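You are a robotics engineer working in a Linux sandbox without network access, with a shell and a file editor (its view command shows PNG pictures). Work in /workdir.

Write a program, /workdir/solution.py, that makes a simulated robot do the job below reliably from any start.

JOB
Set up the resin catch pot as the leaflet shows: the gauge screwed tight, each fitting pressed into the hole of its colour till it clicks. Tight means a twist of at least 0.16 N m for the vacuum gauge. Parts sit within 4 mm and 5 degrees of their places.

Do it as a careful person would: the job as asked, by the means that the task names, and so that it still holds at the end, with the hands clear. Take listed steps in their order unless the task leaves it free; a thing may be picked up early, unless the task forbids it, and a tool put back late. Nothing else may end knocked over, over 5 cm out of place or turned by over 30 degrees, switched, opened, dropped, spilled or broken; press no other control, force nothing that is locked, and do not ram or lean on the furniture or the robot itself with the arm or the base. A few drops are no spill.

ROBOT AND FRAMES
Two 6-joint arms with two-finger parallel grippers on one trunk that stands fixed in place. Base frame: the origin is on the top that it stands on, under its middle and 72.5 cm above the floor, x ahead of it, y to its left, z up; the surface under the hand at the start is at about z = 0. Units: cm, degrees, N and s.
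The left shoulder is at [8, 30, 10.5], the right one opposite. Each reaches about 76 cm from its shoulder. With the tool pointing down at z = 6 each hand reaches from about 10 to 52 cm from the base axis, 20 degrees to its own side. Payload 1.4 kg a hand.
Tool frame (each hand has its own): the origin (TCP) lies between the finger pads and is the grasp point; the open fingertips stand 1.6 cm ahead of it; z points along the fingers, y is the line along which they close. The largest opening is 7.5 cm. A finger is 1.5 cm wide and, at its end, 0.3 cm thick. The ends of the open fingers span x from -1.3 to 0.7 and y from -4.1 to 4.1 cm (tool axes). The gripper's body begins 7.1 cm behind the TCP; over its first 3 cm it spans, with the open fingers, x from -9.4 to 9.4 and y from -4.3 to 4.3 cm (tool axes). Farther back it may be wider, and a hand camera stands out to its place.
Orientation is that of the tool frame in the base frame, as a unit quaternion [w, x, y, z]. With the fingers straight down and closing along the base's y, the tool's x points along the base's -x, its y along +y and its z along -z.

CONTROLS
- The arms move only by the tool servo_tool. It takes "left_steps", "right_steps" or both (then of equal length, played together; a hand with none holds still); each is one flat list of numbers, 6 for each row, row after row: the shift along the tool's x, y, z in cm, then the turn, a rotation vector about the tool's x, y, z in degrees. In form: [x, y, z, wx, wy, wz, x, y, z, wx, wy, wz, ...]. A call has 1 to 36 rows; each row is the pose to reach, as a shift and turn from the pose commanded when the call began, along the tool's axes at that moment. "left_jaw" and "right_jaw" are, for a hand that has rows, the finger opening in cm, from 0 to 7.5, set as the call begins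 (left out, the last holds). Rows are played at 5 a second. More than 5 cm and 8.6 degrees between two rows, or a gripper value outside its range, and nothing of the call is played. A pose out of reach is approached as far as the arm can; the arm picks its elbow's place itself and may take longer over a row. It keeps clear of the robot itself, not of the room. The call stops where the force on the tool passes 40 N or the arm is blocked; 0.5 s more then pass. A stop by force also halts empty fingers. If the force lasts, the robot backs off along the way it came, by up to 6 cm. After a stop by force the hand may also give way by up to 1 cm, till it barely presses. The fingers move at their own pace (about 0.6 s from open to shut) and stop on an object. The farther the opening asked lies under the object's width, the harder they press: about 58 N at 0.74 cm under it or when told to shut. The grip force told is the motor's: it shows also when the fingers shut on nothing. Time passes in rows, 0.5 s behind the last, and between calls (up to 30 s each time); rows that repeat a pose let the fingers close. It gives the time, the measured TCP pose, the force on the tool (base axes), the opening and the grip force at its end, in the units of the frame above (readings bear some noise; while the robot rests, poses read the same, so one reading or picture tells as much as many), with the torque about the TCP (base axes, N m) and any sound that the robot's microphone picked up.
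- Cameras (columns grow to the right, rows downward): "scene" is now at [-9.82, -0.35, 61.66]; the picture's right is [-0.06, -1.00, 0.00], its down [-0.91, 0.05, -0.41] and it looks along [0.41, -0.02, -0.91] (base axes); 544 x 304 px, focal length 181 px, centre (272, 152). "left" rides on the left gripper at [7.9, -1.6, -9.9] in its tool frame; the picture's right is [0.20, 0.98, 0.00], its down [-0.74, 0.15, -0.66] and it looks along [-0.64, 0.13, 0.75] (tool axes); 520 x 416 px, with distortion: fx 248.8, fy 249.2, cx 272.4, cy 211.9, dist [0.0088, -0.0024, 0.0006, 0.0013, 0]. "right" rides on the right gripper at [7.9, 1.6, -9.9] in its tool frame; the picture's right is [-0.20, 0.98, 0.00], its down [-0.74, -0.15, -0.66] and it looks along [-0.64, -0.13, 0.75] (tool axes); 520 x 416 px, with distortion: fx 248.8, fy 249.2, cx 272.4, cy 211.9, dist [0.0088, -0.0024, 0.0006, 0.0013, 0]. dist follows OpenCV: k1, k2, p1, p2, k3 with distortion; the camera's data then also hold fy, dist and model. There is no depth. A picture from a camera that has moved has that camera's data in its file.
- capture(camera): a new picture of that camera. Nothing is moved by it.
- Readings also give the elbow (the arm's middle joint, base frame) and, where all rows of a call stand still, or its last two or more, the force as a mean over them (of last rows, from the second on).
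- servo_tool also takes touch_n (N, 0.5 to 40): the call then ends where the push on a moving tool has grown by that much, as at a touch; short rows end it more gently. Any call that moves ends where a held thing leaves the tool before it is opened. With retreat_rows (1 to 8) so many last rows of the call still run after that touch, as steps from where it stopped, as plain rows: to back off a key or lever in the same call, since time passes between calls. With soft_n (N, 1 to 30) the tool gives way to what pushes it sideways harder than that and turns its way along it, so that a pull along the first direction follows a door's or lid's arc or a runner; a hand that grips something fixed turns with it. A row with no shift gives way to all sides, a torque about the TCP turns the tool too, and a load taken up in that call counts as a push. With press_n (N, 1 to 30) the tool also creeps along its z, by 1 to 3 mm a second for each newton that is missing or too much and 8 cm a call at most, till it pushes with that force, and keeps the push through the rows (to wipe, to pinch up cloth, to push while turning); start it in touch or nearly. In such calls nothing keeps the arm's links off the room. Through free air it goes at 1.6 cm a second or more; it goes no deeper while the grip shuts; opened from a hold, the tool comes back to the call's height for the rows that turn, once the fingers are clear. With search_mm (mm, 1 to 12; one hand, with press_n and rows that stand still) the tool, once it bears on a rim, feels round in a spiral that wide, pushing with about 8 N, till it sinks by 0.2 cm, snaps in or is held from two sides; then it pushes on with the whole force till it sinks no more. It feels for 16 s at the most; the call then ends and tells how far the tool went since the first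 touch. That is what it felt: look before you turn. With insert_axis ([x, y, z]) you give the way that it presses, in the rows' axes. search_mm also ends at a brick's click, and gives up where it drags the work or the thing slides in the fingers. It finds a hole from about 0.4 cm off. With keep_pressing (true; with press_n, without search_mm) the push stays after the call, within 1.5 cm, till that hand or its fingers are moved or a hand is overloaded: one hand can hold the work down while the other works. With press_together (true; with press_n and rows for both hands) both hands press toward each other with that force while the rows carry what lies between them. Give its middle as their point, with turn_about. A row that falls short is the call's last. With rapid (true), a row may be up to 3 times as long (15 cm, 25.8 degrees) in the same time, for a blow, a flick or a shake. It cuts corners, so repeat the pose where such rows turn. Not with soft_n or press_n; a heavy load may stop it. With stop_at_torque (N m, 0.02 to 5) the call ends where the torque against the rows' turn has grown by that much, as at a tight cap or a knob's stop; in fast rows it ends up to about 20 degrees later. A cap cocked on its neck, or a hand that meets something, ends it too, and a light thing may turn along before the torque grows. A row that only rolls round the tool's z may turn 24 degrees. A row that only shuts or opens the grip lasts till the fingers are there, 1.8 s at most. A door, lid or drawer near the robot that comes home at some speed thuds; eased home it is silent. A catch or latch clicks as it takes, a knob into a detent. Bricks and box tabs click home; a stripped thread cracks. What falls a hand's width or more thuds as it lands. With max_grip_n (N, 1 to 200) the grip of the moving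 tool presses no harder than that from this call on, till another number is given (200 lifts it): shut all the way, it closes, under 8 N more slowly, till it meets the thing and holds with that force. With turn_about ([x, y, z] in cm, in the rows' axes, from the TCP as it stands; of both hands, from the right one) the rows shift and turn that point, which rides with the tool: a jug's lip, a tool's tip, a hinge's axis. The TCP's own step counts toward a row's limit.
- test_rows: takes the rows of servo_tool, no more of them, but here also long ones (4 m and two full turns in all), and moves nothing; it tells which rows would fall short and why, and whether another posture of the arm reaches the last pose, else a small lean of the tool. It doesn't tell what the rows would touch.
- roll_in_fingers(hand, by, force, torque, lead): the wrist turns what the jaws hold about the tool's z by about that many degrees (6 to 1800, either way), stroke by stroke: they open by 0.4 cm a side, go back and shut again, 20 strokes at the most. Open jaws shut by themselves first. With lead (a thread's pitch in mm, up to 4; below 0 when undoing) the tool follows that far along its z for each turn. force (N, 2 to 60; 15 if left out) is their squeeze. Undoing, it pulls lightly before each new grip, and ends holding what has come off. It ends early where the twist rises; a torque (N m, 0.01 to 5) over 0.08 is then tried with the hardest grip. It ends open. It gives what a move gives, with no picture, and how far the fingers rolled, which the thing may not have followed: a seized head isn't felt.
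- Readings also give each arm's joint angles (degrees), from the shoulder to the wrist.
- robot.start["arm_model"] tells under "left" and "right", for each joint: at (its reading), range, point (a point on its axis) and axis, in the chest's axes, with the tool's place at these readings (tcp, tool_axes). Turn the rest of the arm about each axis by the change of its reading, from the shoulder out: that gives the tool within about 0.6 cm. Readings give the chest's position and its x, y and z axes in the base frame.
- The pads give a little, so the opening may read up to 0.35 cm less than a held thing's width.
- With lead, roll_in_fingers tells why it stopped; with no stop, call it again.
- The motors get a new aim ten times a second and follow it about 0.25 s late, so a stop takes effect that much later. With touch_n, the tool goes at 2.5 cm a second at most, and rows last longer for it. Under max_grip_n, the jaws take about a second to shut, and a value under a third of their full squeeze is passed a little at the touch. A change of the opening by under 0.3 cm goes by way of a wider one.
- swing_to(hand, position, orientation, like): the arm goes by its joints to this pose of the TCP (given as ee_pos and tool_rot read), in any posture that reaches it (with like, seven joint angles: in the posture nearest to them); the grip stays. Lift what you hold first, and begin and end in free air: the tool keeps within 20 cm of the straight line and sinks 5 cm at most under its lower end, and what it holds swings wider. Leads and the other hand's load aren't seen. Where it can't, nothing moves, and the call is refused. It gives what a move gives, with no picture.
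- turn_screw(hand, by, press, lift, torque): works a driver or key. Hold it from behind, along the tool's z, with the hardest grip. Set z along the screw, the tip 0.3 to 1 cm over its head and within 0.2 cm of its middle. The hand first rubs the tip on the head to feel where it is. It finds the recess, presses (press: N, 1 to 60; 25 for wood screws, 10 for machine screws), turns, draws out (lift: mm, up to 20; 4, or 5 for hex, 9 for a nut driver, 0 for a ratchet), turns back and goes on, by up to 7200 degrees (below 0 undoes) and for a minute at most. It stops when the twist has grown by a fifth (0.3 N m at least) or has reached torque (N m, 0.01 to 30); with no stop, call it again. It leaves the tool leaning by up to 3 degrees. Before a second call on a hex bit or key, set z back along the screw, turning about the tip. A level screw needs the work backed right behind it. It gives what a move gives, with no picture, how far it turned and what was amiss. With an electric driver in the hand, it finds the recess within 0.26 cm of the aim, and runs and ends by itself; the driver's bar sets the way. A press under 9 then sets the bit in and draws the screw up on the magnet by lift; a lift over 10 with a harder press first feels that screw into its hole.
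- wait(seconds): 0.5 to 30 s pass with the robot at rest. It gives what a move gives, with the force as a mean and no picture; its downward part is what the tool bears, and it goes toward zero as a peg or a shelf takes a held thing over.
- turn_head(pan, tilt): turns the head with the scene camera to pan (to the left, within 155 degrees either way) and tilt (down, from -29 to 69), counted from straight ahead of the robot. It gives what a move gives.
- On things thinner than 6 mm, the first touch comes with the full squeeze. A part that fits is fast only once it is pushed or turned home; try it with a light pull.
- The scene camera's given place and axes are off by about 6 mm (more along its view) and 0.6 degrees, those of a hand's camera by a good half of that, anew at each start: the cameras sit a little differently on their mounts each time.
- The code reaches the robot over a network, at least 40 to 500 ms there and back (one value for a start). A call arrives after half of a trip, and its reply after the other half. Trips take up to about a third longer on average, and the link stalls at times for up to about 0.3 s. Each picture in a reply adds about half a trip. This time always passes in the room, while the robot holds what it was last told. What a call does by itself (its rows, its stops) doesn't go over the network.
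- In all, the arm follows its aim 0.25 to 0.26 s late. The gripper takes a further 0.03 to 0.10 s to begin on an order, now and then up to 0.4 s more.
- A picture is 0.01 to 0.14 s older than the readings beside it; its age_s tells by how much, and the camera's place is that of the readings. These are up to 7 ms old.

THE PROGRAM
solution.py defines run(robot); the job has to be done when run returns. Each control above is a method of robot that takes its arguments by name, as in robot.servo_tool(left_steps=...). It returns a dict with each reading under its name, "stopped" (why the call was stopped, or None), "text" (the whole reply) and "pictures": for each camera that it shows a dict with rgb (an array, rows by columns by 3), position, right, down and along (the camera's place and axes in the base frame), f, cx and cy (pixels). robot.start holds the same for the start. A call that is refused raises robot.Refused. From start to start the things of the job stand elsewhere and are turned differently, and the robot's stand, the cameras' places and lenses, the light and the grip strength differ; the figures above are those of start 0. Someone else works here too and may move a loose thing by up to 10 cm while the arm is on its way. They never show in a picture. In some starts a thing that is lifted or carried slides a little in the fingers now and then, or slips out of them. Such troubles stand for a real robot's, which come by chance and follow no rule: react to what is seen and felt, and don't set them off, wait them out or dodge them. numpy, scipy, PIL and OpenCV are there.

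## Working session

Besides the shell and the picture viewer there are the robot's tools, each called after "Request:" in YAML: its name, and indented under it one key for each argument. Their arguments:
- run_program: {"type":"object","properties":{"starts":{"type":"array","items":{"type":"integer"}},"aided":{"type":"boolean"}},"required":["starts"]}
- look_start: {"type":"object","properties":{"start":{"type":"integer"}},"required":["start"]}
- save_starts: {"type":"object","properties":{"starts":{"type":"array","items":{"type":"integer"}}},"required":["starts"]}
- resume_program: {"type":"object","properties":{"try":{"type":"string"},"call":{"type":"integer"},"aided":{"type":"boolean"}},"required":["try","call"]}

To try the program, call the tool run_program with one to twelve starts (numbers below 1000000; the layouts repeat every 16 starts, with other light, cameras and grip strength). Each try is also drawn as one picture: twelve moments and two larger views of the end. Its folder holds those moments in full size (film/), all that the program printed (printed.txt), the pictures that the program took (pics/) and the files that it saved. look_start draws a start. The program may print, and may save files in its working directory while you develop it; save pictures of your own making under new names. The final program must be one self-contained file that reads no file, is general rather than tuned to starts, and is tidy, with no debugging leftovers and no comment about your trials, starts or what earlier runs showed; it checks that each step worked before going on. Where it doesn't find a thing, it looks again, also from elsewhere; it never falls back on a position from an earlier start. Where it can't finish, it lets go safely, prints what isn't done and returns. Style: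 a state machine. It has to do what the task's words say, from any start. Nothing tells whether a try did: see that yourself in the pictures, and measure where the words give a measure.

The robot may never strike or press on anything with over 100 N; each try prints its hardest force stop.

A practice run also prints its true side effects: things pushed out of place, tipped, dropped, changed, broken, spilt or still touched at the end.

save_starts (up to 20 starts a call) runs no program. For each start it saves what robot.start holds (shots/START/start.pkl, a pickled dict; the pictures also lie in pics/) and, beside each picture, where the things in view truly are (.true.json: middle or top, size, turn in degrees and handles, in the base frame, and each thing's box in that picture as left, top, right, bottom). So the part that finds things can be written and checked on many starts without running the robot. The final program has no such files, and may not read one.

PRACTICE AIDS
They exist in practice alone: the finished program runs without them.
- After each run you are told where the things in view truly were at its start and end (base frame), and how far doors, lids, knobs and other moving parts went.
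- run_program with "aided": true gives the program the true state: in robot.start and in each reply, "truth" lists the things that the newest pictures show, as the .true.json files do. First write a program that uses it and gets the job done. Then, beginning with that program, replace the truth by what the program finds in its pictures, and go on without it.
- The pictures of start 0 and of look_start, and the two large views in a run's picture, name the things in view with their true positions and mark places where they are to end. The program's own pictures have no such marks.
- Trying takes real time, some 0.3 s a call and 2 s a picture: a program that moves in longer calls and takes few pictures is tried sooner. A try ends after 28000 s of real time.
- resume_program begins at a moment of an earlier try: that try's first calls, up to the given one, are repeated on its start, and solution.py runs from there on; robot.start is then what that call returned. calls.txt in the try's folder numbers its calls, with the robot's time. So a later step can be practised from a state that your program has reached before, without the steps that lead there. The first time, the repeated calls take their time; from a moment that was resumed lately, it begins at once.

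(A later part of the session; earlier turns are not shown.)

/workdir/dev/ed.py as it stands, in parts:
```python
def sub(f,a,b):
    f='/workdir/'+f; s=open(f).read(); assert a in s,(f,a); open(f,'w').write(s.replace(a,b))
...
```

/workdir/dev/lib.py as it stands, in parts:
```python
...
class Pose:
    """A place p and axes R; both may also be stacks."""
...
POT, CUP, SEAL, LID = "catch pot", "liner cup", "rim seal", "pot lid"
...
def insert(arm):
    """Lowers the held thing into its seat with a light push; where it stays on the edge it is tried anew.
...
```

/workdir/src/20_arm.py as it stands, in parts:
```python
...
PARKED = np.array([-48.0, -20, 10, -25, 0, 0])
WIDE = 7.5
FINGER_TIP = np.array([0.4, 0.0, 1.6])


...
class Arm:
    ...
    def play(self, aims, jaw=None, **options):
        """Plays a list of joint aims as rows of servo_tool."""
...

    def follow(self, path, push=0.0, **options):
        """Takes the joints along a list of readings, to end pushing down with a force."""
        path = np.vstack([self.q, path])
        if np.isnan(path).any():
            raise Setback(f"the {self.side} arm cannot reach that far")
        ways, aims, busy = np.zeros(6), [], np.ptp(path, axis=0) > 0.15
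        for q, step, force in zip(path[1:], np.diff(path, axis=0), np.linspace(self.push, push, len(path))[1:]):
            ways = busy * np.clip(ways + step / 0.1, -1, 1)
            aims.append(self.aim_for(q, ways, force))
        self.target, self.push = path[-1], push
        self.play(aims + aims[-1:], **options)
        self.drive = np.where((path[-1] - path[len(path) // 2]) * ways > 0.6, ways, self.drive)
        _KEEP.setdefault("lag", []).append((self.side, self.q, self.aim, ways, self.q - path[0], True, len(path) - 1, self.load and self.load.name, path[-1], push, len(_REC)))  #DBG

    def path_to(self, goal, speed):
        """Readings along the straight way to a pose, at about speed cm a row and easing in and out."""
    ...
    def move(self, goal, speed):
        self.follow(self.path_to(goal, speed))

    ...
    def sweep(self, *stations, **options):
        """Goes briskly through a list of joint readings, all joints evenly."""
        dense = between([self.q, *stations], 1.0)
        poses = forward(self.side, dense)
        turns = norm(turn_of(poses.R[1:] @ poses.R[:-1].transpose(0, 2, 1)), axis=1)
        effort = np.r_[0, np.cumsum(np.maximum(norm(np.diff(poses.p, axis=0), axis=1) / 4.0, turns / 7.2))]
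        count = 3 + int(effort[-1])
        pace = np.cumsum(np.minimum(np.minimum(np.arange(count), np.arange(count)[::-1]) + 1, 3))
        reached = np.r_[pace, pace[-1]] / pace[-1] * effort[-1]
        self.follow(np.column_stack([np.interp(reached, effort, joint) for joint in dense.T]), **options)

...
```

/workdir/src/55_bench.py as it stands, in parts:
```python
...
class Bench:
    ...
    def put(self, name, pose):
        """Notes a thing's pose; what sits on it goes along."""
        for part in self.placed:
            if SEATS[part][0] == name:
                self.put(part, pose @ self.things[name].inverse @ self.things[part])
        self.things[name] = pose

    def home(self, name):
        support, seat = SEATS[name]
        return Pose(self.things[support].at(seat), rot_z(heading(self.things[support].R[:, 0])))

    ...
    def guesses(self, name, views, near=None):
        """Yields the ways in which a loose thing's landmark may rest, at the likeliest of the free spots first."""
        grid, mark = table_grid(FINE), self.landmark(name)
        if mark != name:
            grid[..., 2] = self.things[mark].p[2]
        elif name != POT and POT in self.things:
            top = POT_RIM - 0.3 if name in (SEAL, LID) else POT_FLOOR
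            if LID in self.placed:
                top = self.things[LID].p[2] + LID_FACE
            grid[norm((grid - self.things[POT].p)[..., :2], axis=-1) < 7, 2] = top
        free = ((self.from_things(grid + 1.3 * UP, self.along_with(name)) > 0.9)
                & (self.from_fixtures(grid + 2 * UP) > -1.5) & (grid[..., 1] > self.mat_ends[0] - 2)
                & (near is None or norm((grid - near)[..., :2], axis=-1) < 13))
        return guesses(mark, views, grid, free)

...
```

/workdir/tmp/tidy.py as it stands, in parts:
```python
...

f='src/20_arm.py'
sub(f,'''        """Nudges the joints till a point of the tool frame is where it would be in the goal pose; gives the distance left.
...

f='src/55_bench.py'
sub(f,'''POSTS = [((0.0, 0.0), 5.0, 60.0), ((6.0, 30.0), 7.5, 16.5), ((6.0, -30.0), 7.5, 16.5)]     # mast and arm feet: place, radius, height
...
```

```bash
cd /workdir && cat src/60_plan.py
```

```text
# ---------------------------------------------------------------- keeping clear

def hand_spheres(side, width):
    """Spheres (x, y, z in the tool frame, radius) that fill the fingers, their rails, the motor and the camera."""
    spheres = []
    for z in (1.47, 1.0, 0.5, 0.0, -0.6, -1.3, -2.2, -3.2, -4.6, -6.0):
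        radius = np.interp(z, FINGER_Z, FINGER_THICK) / 2
        back, front = np.interp(z + radius / 2, FINGER_Z, FINGER_BACK) + 0.8 * radius, FINGER_FRONT - radius
        for x in np.linspace(back, front, 2 + int((front - back) / (0.6 + 2 * radius))):
            spheres += [(x, sign * (width / 2 + radius), z, radius) for sign in (-1, 1)]
    rail = max(2.8, width / 2 + 0.9)
    spheres += [(x, y, -7.1, 1.9) for x in (-7.6, -4.4, -1.1) for y in np.linspace(-rail, rail, 4)]
    spheres += [(-4.4, 0, z, 3.4) for z in (-11, -14, -17)]
    spheres += [(x, -0.2 * SIDE[side] * x, z, radius)
                for x, z, radius in ((0.5, -12, 1.4), (3, -12, 1.4), (5.5, -11.8, 1.5), (8.6, -10.8, 2.0))]
    return np.array(spheres)


def clearances(arm, q, width, skip=(), load=None):
    """For a stack of joint readings, how far each sphere of hand, load, wrist and forearm is from all else."""
    tool = arm.errors.tool(q, 0.0)
    _, places, axes = chain(arm.side, q + arm.errors.values[0])
    spheres = hand_spheres(arm.side, width)
    if load:
        hull = load.pose.p + SHAPES[load.name].hull @ load.pose.R.T
        spheres = np.vstack([spheres, np.column_stack([hull, np.zeros(len(hull))])])
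    links = ([places[:, 4] + out * axes[:, 4] for out in (4, 7)] + [places[:, 3] + 4 * axes[:, 4]]
             + [places[:, 3] + share * (places[:, 2] - places[:, 3]) for share in (0, 0.2, 0.4)])
    centres = np.concatenate([tool.p[:, None] + spheres[:, :3] @ tool.R.transpose(0, 2, 1), np.stack(links, 1)], 1)
    gap = np.minimum(arm.bench.from_things(centres, skip, 8.0), arm.bench.from_fixtures(centres))
    for share, radius in ((0.0, 9.0), (0.3, 5.5), (0.5, 5.5), (0.7, 5.5)):
        upper_arm = places[:, 1] + share * (places[:, 2] - places[:, 1])
        gap[:, :len(spheres)] = np.minimum(gap, norm(centres - upper_arm[:, None], axis=-1) - radius)[:, :len(spheres)]
    for other in arm.bench.arms:
        if other is not arm:
            limbs = KDTree(other.limbs(other.mirror * PARKED))
            gap = np.minimum(gap, limbs.query(centres, distance_upper_bound=15)[0] - 6.0)
    return np.minimum(gap, centres[..., 2]) - np.r_[spheres[:, 3], [3.6] * len(links)]


def route(arm, goal, width):
    """Joint readings through which an arm gets to a goal, as short a way as leaves it room."""
    def room(path):
        return clearances(arm, path, width, [arm.load.name] if arm.load else [], arm.load).min(1)

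    start, random = arm.q, np.random.default_rng(0)
    ends = room(np.array([start, goal])) - 0.3
    rise, lifts = np.array([0, -0.6, -0.6, 0, 0, 0]), (0, 6, 12, 20, 30)
    ways = [[]] + [[start + first * rise, goal + second * rise] for first in lifts for second in lifts]
    for spread in np.linspace(4, 40, 120):
        ways.append([start + share * (goal - start) + spread * (rise + random.normal(0, 0.6, 6))
                     for share in np.sort(random.random(2))])
    ways = [np.array([start, *way, goal]) for way in ways if all(joint_room(q) > 0 for q in way)]
    best = None
    for way in sorted(ways, key=lambda way: norm(np.diff(way, axis=0), axis=1).sum()):
        path = between(way, 2.0)
        tool, places, _ = chain(arm.side, path)
        wanted = np.minimum(ends[0] + 0.3 * norm(tool.p - tool.p[0], axis=1),
                            ends[1] + 0.3 * norm(tool.p - tool.p[-1], axis=1))
        wrist_out = norm((places[:, 4] - arm.base)[:, :2], axis=1)
        spare = min((room(path) - np.minimum(wanted, 3.0)).min(), wrist_out.min() - 9.5)
        if best is None or spare > best[0]:
            best = spare, way
        if spare >= 0:
            break
    log("route", arm.side, best[0], len(best[1]), ends)  #DBG
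    if best[0] < -1.5:
        raise Setback(f"the {arm.side} arm has no clear way")
    return best[1][1:]


# ---------------------------------------------------------------- choosing how to take a thing

@dataclass
class Handling:
    """How a thing is held and put in its place."""
    heights: tuple          # of the hold on its axis; any but the first is for taking it from below
    width: float            # of the thing at these heights
    opening: float
    force: float
    weight: float
    depth: float            # by which it sinks into its place
    slack: float = 0.0      # by which it may stay above its place under a light push
    aside: tuple = (0.0,)   # where its axis may lie along the line on which the fingers close
    laid: tuple = ()        # tilts at which it can be let go to lie down, the gentlest first
    lying: float = 90.0     # its tilt when it lies


HANDLING = {
    CUP: Handling((5.4,), 5.6, WIDE, 5.0, 0.1, 7.7, laid=(88,), lying=84.3),
    SEAL: Handling((0.9,), 1.14, 3.2, 20.0, 0.3, 0.8, 0.15, aside=(-6.55, 6.55)),
    LID: Handling((2.95,), 2.6, 4.8, 200.0, 2.0, 0.7),
    GAUGE: Handling((3.85,), 4.38, 6.6, 200.0, 0.7, 0.6, laid=(102,), lying=60.0),
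    VALVE: Handling((2.8, 2.4), 2.22, 4.4, 200.0, 0.1, 1.15, 0.5, laid=(102,)),
    RED_TAIL: Handling((3.55, 0.5), 1.06, 3.8, 200.0, 0.1, 1.15, 0.5, laid=(90, 110)),
    BLUE_TAIL: Handling((3.55, 0.5), 1.06, 3.8, 200.0, 0.1, 1.15, 0.5, laid=(90, 110)),
}
BITES = {0.0: (0.0, 0, 0.3), 0.3: (0.0, 0, 0.85), 0.8: (0.2, 0, 1.25)}      # cost: point of the tool frame at the hold
SPINS = Pose(np.zeros((24, 3)), rot_z(np.arange(24) * 15.0))
EASY_LEAN = 15.0            # puts the wrist straight above the hold
RELAY_COST = 4.0
RELEASE = 1.1               # by which the fingers open to let go


@dataclass
class Transfer:
    """One carry: the tool's pose in the thing's frame, where the thing was and where it is put."""
    arm: Arm
    grasp: Pose
    origin: Pose
    goal: Pose
    final: bool


def combined(*choices):
    """All combinations of some choices, as one array for each of them."""
    return np.array(list(itertools.product(*choices))).T


def grasps(name):
    """All ways to hold a thing but for the spin round its axis: tool poses in its frame, their leans and costs."""
    handling = HANDLING[name]
    leans, costs, asides, heights = combined(np.arange(-180, 180, 2.5), BITES, handling.aside, handling.heights)
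    bites = np.array([BITES[cost] for cost in costs]) + np.outer(asides, [0, 1, 0])
    holds = Pose(np.outer(heights, UP), attitude(0.0, leans)) @ Pose(-bites, np.eye(3))
    spheres = hand_spheres("left", handling.width + 0.6)
    gaps = SHAPES[name].distance(holds.p[:, None] + spheres[:, :3] @ holds.R.transpose(0, 2, 1)) - spheres[:, 3]
    clear = (gaps.min(1) > 0.15) & ((heights == heights[0]) | (np.abs(leans) > 100))
    return holds[clear], leans[clear], costs[clear]


def hover_height(name, pose, tool):
    """How far above its hold the fingers are well clear of a thing."""
    return (pose.p + SHAPES[name].hull @ pose.R.T)[:, 2].max() + 4.0 - tool.p[..., 2]


def awkwardness(arm, name, pose, holds, width, rise=None, leeway=0.0):
    """For holds (rows) and spins (columns), how hard it is to come down on a thing so; infinite if impossible."""
    tools = pose @ SPINS[None] @ holds[:, None]
    cost = np.full(tools.p.shape[:2], np.inf)
    able = (tools.R[..., 2, 2] < -0.45) & (np.abs(tools.R[..., 2, 1]) < 0.3 + 0.25 * leeway)
    able[able] = joint_room(inverse(arm.side, tools[able])) > -3
    if not able.any():
        return cost
    low = tools[able]
    high = low.shifted(np.outer(hover_height(name, pose, low) if rise is None else rise, UP))
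    q, q_high = arm.errors.readings_for(low), arm.errors.readings_for(high)
    joints = np.minimum(joint_room(q), joint_room(q_high))
    good = ((joints > 3 - 2 * leeway) & (norm((low.at(LINKS[5]) - arm.base)[:, :2], axis=1) > 11 - leeway)
            & (np.minimum(q, q_high)[:, 2] > STRETCHED - 3 * leeway))
    able[able] = good
    if not able.any():
        return cost
    q, q_high, joints = q[good], q_high[good], joints[good]
    gaps = np.minimum(clearances(arm, q, width, [name]), clearances(arm, (q + q_high) / 2, width, [name]))
    tips = np.count_nonzero(hand_spheres(arm.side, width)[:, 2] > -1)
    near, far = gaps[:, :tips].min(1), gaps[:, tips:].min(1)
    clear = (near > 0.15 - 0.3 * leeway) & (far > 0.3 - 0.3 * leeway)
    cramped = 0.1 / np.maximum(near, 0.1) + 1.5 / np.clip(far, 0.1, 3) + 4 / joints + (q[:, 5] / 130) ** 2
    tilted = 3 * np.abs(low.R[good, 2, 1])
    stretched = np.maximum(-25 - q[:, 2], 0) / (20 if rise is None else 3)
    blind = arm.bench.screened(pose.at(SHAPES[name].middle), low[good].at(arm.mount.p), [name, POT])
    cost[able] = np.where(clear, cramped + tilted + stretched + (2 if rise is None else 4) * blind, np.inf)
    return cost


def relay_spots(bench, name, count=3):
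    """The freest places of the table that both arms reach."""
    grid = bench.grid[::2, ::2].reshape(-1, 3)
    room = np.minimum(bench.from_things(grid + 0.5 * UP, [name], 14.0), bench.from_fixtures(grid))
    reach = np.max([norm((grid - arm_base(side))[:, :2], axis=1) for side in SIDE], 0)
    worth = room - np.maximum(reach - 44, 0) - np.maximum(20 - grid[:, 0], 0)
    worth[room <= SHAPES[name].radius + 1.5] = -np.inf
    for _ in range(count):
        if worth.max() > -np.inf:
            spot = grid[worth.argmax()]
            worth[norm(grid - spot, axis=1) < 7] = -np.inf
            yield spot


def seats_back(bench, name, origin):
    """Poses on the table in which a thing can be left as it was found."""
    level_with_table = origin.shifted(-(origin.p + SHAPES[name].hull @ origin.R.T)[:, 2].min() * UP)
    seats = [origin] + [level_with_table.shifted((spot - origin.p) * [1, 1, 0]) for spot in relay_spots(bench, name)]
    return [seat for seat in seats if norm((seat.p - bench.things[POT].p)[:2]) > SHAPES[POT].radius]


def plan_transfer(bench, name, failed, leeway=0.0):
    """The next carry of a thing: straight to its place, or to a spot where it can be taken up in a better way.

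    Holds are shunned that are like those of the failed carries.
    """
    shape, handling, arms, home = SHAPES[name], HANDLING[name], bench.arms, bench.home(name)
    holds, leans, hold_costs = grasps(name)

    def tables(pose, width=handling.opening, rise=None):
        return np.array([awkwardness(arm, name, pose, holds, width, rise, leeway) for arm in arms])

    def carry(take, put):
        return take + (put if name == LID else put.min(2, keepdims=True)) + hold_costs[:, None]

    here, tools = tables(bench.things[name]), bench.things[name] @ SPINS[None] @ holds[:, None]
    for transfer in failed:
        likeness = (tools.R * (transfer.origin @ transfer.grasp).R).sum((2, 3))
        here[arms.index(transfer.arm)] += 1.0 + 3.0 * (likeness > 2.8)
    there = tables(home, handling.width + RELEASE, handling.depth + 2.8) + (((leans - EASY_LEAN) / 10) ** 2)[:, None]
    choices = [(carry(here, there), home)]
    for spot in relay_spots(bench, name):
        if min(costs.min() for costs, _ in choices) < 8:
            break
        for yaw in (0.0, 90.0, 180.0, 270.0) if name == LID else (0.0,):
            stood = shape.rest(spot, 0.0, yaw)
            standing = tables(stood)
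            onward = RELAY_COST + carry(standing, there).min()
            choices.append((carry(here, standing) + onward, stood))
        if handling.laid and choices[-1][0].min() > 30:
            for yaw in np.arange(0.0, 360, 30):
                lying = tables(shape.rest(spot, handling.lying, yaw))
                rest = min(carry(lying, there).min(), carry(lying, standing).min() + onward)
                for rank, tilt in enumerate(handling.laid, 1):
                    laid = shape.rest(spot, tilt, yaw)
                    choices.append((carry(here, tables(laid)) + rank * RELAY_COST + rest, laid))
    costs, goal = min(choices, key=lambda choice: choice[0].min())
    if np.isinf(costs.min()):
        if not leeway:
            return plan_transfer(bench, name, failed, 1.0)
        raise Setback(f"there is no way to take the {name}")
    side, hold, spin = np.unravel_index(costs.argmin(), costs.shape)
    log("plan", name, arms[side].side, "lean", leans[hold], "bite", hold_costs[hold], "cost", costs.min(), "home" if goal is home else (goal.p.round(), goal.R[:, 2]))  #DBG
    return Transfer(arms[side], SPINS[spin] @ holds[hold], bench.things[name], goal, goal is home)


# ---------------------------------------------------------------- choosing where to look from

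def outlooks(arm, point, pitches, rolls):
    """Ways for a hand to aim at a point while well clear of all: joint readings, camera places, distances."""
    yaws, pitches, rolls, distances = combined(np.arange(0.0, 360, 20), pitches, rolls, (14, 19))
    axes = attitude(yaws, pitches, rolls)
    tools = Pose(point - distances[:, None] * axes[..., 2], axes)
    q = arm.errors.readings_for(tools)
    good = (joint_room(q) > 4) & (q[:, 2] > STRETCHED) & (norm((tools.at(LINKS[5]) - arm.base)[:, :2], axis=1) > 12)
    if good.any():
        good[good] = clearances(arm, q[good], WIDE).min(1) > 3
    return q[good], tools[good].at(arm.mount.p), distances[good]


def vantages(bench, point, skip):
    """Yields arms and joint readings for looks at a point: two an arm from sides far apart, the handier arm first."""
    for arm in sorted(bench.arms, key=lambda arm: abs(norm((point - arm.base)[:2]) - 33)):
        q, eyes, distances = outlooks(arm, point, (-10, 10, 25, 40), (0,))
        worth = -0.02 * norm(q - arm.q, axis=1) - 0.3 * distances - 20 * bench.screened(point + UP, eyes, skip)
        for _ in range(min(len(q), 2)):
            best = worth.argmax()
            worth -= np.maximum(20 - norm(eyes - eyes[best], axis=1), 0)
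            yield arm, q[best]


def way_round(bench, point):
    """Arms and joint readings for looks at a point from all round, as far as the cameras get."""
    ways = [(arm, q, unit(eye - point)) for arm in bench.arms
            for q, eye, _ in zip(*outlooks(arm, point, (0, 15, 30, 45), np.arange(-90.0, 91, 30)))
            if not bench.screened(point, eye[None], bench.along_with(POT))]
    sides = level(np.arange(0.0, 360, 45)) if ways else []
    return [ways[index][:2] for index in sorted({np.argmax([way[2] @ side for way in ways]) for side in sides})]
```

```bash
cd /workdir && python3 - <<'E'
import sys; sys.path.insert(0,'dev')
from ed import *
sub('src/55_bench.py','''        if mark != name:
            found = found @ self.things[mark].inverse @ self.things[name]
''','''        if mark != name:
            for cover in (SEAL, mark):
                self.put(cover, Pose(self.home(cover).p, self.things[cover].R))
            found = found @ self.things[mark].inverse @ self.things[name]
''')
sub('src/20_arm.py','''    def follow(self, path, push=0.0, **options):
        """Takes the joints along a list of readings, to end pushing down with a force."""''','''    def follow(self, path, push=0.0, rest=1, **options):
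        """Takes the joints along a list of readings, to end pushing down with a force and rest for some rows."""''')
sub('src/20_arm.py','self.play(aims + aims[-1:], **options)','self.play(aims + rest * aims[-1:], **options)')
sub('src/20_arm.py','self.follow(self.path_to(goal, speed))','self.follow(self.path_to(goal, speed), rest=SWAY_ROWS)')
sub('src/20_arm.py','''        self.follow(np.column_stack([np.interp(reached, effort, joint) for joint in dense.T]), **options)''','''        path = np.column_stack([np.interp(reached, effort, joint) for joint in dense.T])
        self.follow(path, rest=SWAY_ROWS, **options)''')
sub('src/20_arm.py','''WIDE = 7.5
''','''WIDE = 7.5
SWAY_ROWS = 6       # in which the arm stops swaying after a free move
''')
E
./build.sh dev; cat src/50_find.py
```

```text
# ---------------------------------------------------------------- finding things

def tint_masks(rgb):
    """For each colour by which a thing is spotted, how well each pixel shows it (0 to 255)."""
    smooth = cv2.GaussianBlur(rgb.astype(np.float32), (0, 0), 0.6)
    hue, saturation, value = cv2.split(cv2.cvtColor(smooth, cv2.COLOR_RGB2HSV))
    light = value / np.percentile(value, 60)

    def rising(values, low, high):
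        return np.clip((values - low) / (high - low), 0, 1)

    def hued(middle, spread, least):
        return (rising(np.abs(wrapped(hue - middle)), 1.5 * spread, spread) * rising(saturation, 0.6 * least, least)
                * rising(light, 0.15, 0.3))

    shade = np.log(value + 20)
    masks = {"red": hued(4, 11, 0.5), "blue": hued(221, 9, 0.58), "yellow": hued(49, 7, 0.5),
             "paper": hued(46, 20, 0.11) * rising(saturation, 0.42, 0.33),
             "black": rising(light, 0.6, 0.4),
             "black or white": rising(light, 0.55, 0.4) + rising(light, 1.15, 1.35) * rising(saturation, 0.16, 0.1),
             "edge": rising(np.hypot(cv2.Sobel(shade, -1, 1, 0), cv2.Sobel(shade, -1, 0, 1)), 0.1, 0.5),
             "bare": (np.maximum(hued(205, 30, 0.01), rising(saturation, 0.1, 0.06)) * rising(saturation, 0.5, 0.4)
                      * rising(light, 0.4, 0.55))}
    return {name: (255 * mask).astype(np.uint8) for name, mask in masks.items()}


def ring(tint, radius, height, weight):
    """Marks (tint, offset from the thing's core, weight) spread round a circle."""
    count = int(4 + 4 * radius)
    return [(tint, radius * level(360.0 * index / count) + height * UP, weight / count) for index in range(count)]


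MARKS = {
    POT: (ring("edge", 6.3, POT_RIM, 1.0) + ring("edge", 2.5, 1.3, 0.4) + ring("edge", 4.8, POT_RIM, -0.6)
          + ring("edge", 8.2, POT_RIM, -0.4) + ring("red", 6.3, POT_RIM, -1.5)),
    LID: [(tint, HOLES[name] + point, 0.4 * weight)
          for name, colour in ((VALVE, "yellow"), (RED_TAIL, "red"), (BLUE_TAIL, "blue"))
          for tint, point, weight in ring(colour, 1.05, LID_FACE, 1.0) + ring(colour, 2.4, LID_FACE, -1.5)]
         + ring("edge", 1.2, 2.5, 0.3) + ring("red", 6.8, LID_FACE, -1.0),
    SEAL: ring("red", 6.55, 1.1, 1.0) + ring("red", 4.5, 1.1, -1.0),
    CUP: ring("paper", 1.7, 0.0, 1.0) + ring("paper", 5.0, 0.0, -0.8),
    GAUGE: (ring("black", 1.8, -0.5, 0.6) + ring("black or white", 1.2, 0.0, 0.8) + ring("bare", 1.5, 0.0, -0.2)
            + ring("black", 4.2, 0.0, -1.2) + ring("black or white", 4.2, 0.0, -0.6)),
    VALVE: ring("yellow", 0.5, 0.0, 1.0) + ring("yellow", 3.0, 0.0, -2.0),
    RED_TAIL: ring("red", 0.5, 0.0, 1.0) + ring("red", 3.3, 0.0, -2.0),
    BLUE_TAIL: ring("blue", 0.5, 0.0, 1.0) + ring("blue", 3.3, 0.0, -2.0),
}
FINE = 0.35         # step of the grid on which things are spotted
REST_TILTS = {POT: [0], LID: [0], SEAL: [0], CUP: [0, 84.3, 180], GAUGE: [0, 60, 90, 180], VALVE: [0, 73, 90, 180],
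              RED_TAIL: [0, 90, 180], BLUE_TAIL: [0, 90, 180]}


def mark_scores(name, views, cores):
    """For a grid of places how well the views show a thing's marks with its core there, and its best yaw."""
    plans = {}
    for tint, rise in {(tint, point[2]) for tint, point, _ in MARKS[name]}:
        total, count = 0.0, 1e-3
        for view in views:
            pixels = view.project(cores + rise * UP)
            framed = view.frames(pixels)
            total, count = total + framed * (sample(view.tints[tint], pixels) / 255), count + framed
        plans[tint, rise] = cv2.GaussianBlur((total / count).astype(np.float32), (0, 0), 0.7)

    def shown(tint, offset):
        return np.roll(plans[tint, offset[2]], np.round(-offset[:2] / FINE).astype(int), (0, 1))

    yaws = np.arange(0.0, 360, 10 if name == LID else 360)
    scores = np.array([sum(weight * shown(tint, rot_z(yaw) @ point) for tint, point, weight in MARKS[name])
                       for yaw in yaws])
    return scores.max(0), yaws[scores.argmax(0)]


def guesses(name, views, grid, allowed):
    """Yields, for the likeliest spots of a grid first, the ways in which a thing may rest there."""
    shape = SHAPES[name]
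    maps = {tilt: mark_scores(name, views, grid + shape.rest(0 * UP, tilt).at(shape.core)) for tilt in REST_TILTS[name]}
    best = np.max([scores for scores, _ in maps.values()], 0) * allowed
    while best.max() > 0.12:
        near, poses = norm(grid - grid.reshape(-1, 3)[best.argmax()], axis=-1) < 3, []
        for tilt, (scores, yaws) in maps.items():
            peak = scores[near].argmax()
            poses += [shape.rest(grid[near][peak], tilt, yaw)
                      for yaw in (np.arange(0.0, 360, 45) if 0 < tilt < 180 else [yaws[near][peak]])]
        best[near] = 0
        yield poses


def best_views(name, pose, views, count):
    """The views that show a thing largest and most wholly."""
    shape = SHAPES[name]
    points = pose.at(shape.middle) + shape.radius * np.vstack([level(np.arange(0.0, 360, 45)), 0 * UP])
    worth = [view.scale(points[-1]) * np.mean(view.frames(view.project(points), 6) & ~view.hides(points, name)) ** 2
             for view in views]
    return [views[index] for index in np.argsort(worth)[::-1][:count] if worth[index] > 0]


def overall(shares, views, pose):
    """One share for all views, in which the sharper ones count more."""
    weights = np.array([view.scale(pose.p) for view in views]) * ~np.isnan(shares)
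    return np.nansum(weights * shares) / (weights.sum() + 1e-6)


def identify(name, starts, views):
    """Tries several resting poses of a thing; gives the best one, fitted, and its share of edges."""
    shape, fits = SHAPES[name], []
    for start in starts:
        pose, shares = fit_pose(shape, views, start, resting(name, start, 2.0), min(shape.radius, 1.5))
        fits.append((pose, overall(shares, views, pose)))
        if fits[0][1] > 0.85 and max(view.scale(pose.p) for view in views) > 7:
            break
    pose = max(fits, key=lambda fit: fit[1] + 0.04 * (fit[0].R[2, 2] > 0.9))[0]
    pose, shares = fit_pose(shape, views, pose, resting(name, pose, 2.0), 0.4)
    if name != POT and len(views) > 1 and overall(shares, views, pose) < 0.72:
        propped, better = fit_pose(shape, views, pose, firmness(1.0, 15), min(shape.radius, 2.0))
        if overall(better, views, propped) > max(overall(shares, views, pose) + 0.12, 0.7):
            pose, shares = propped, better
    log("identify", name, pose.at(shape.middle), pose.R[:, 2], shares, np.sort([fit[1] for fit in fits])[-3:])  #DBG
    return pose, overall(shares, views, pose)


def share_in_place(name, pose, view):
    """The share of a resting thing's edges that a view shows where they should be; NaN if it is out of sight."""
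    return fit_pose(SHAPES[name], [view], pose, resting(name, pose, 0.3), 0.6)[1][0]


def label_heading(pot, views):
    """The way that the pot's label faces, and how many of its two ends were seen.

    The label is 70 degrees of wall that are paler than above and below.
    """
    out, votes, weights = level(np.arange(360.0)), np.zeros(360), 30.0
    wall = pot.p + 6.5 * out + np.r_[2.3, 6.7, np.arange(3.1, 6, 0.1)][:, None, None] * UP
    for view in views:
        pixels = view.project(wall)
        shade = np.log(sample(view.rgb, pixels)[..., 0] + 10.0)
        facing = np.maximum((unit(view.pose.p - wall[15]) * out).sum(1), 0)
        seen = view.frames(pixels).all(0) & ~view.hides(wall[0], POT) & ~view.hides(wall[1], POT)
        weight = (facing * view.scale(pot.p)) ** 4 * seen
        votes += weight * np.clip((np.percentile(shade[2:], 85, 0) - shade[:2].max(0)) / 0.08 - 1, -1, 1)
        weights += weight
    middle = ndimage.uniform_filter1d(votes / weights, 71, mode="wrap").argmax()
    pale, ends, near = np.roll(votes / weights, -middle), np.array([[-1], [1]]), np.arange(1, 11)
    return float(middle), float((pale[ends * (35 - near)] - pale[ends * (35 + near)]).mean())
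```

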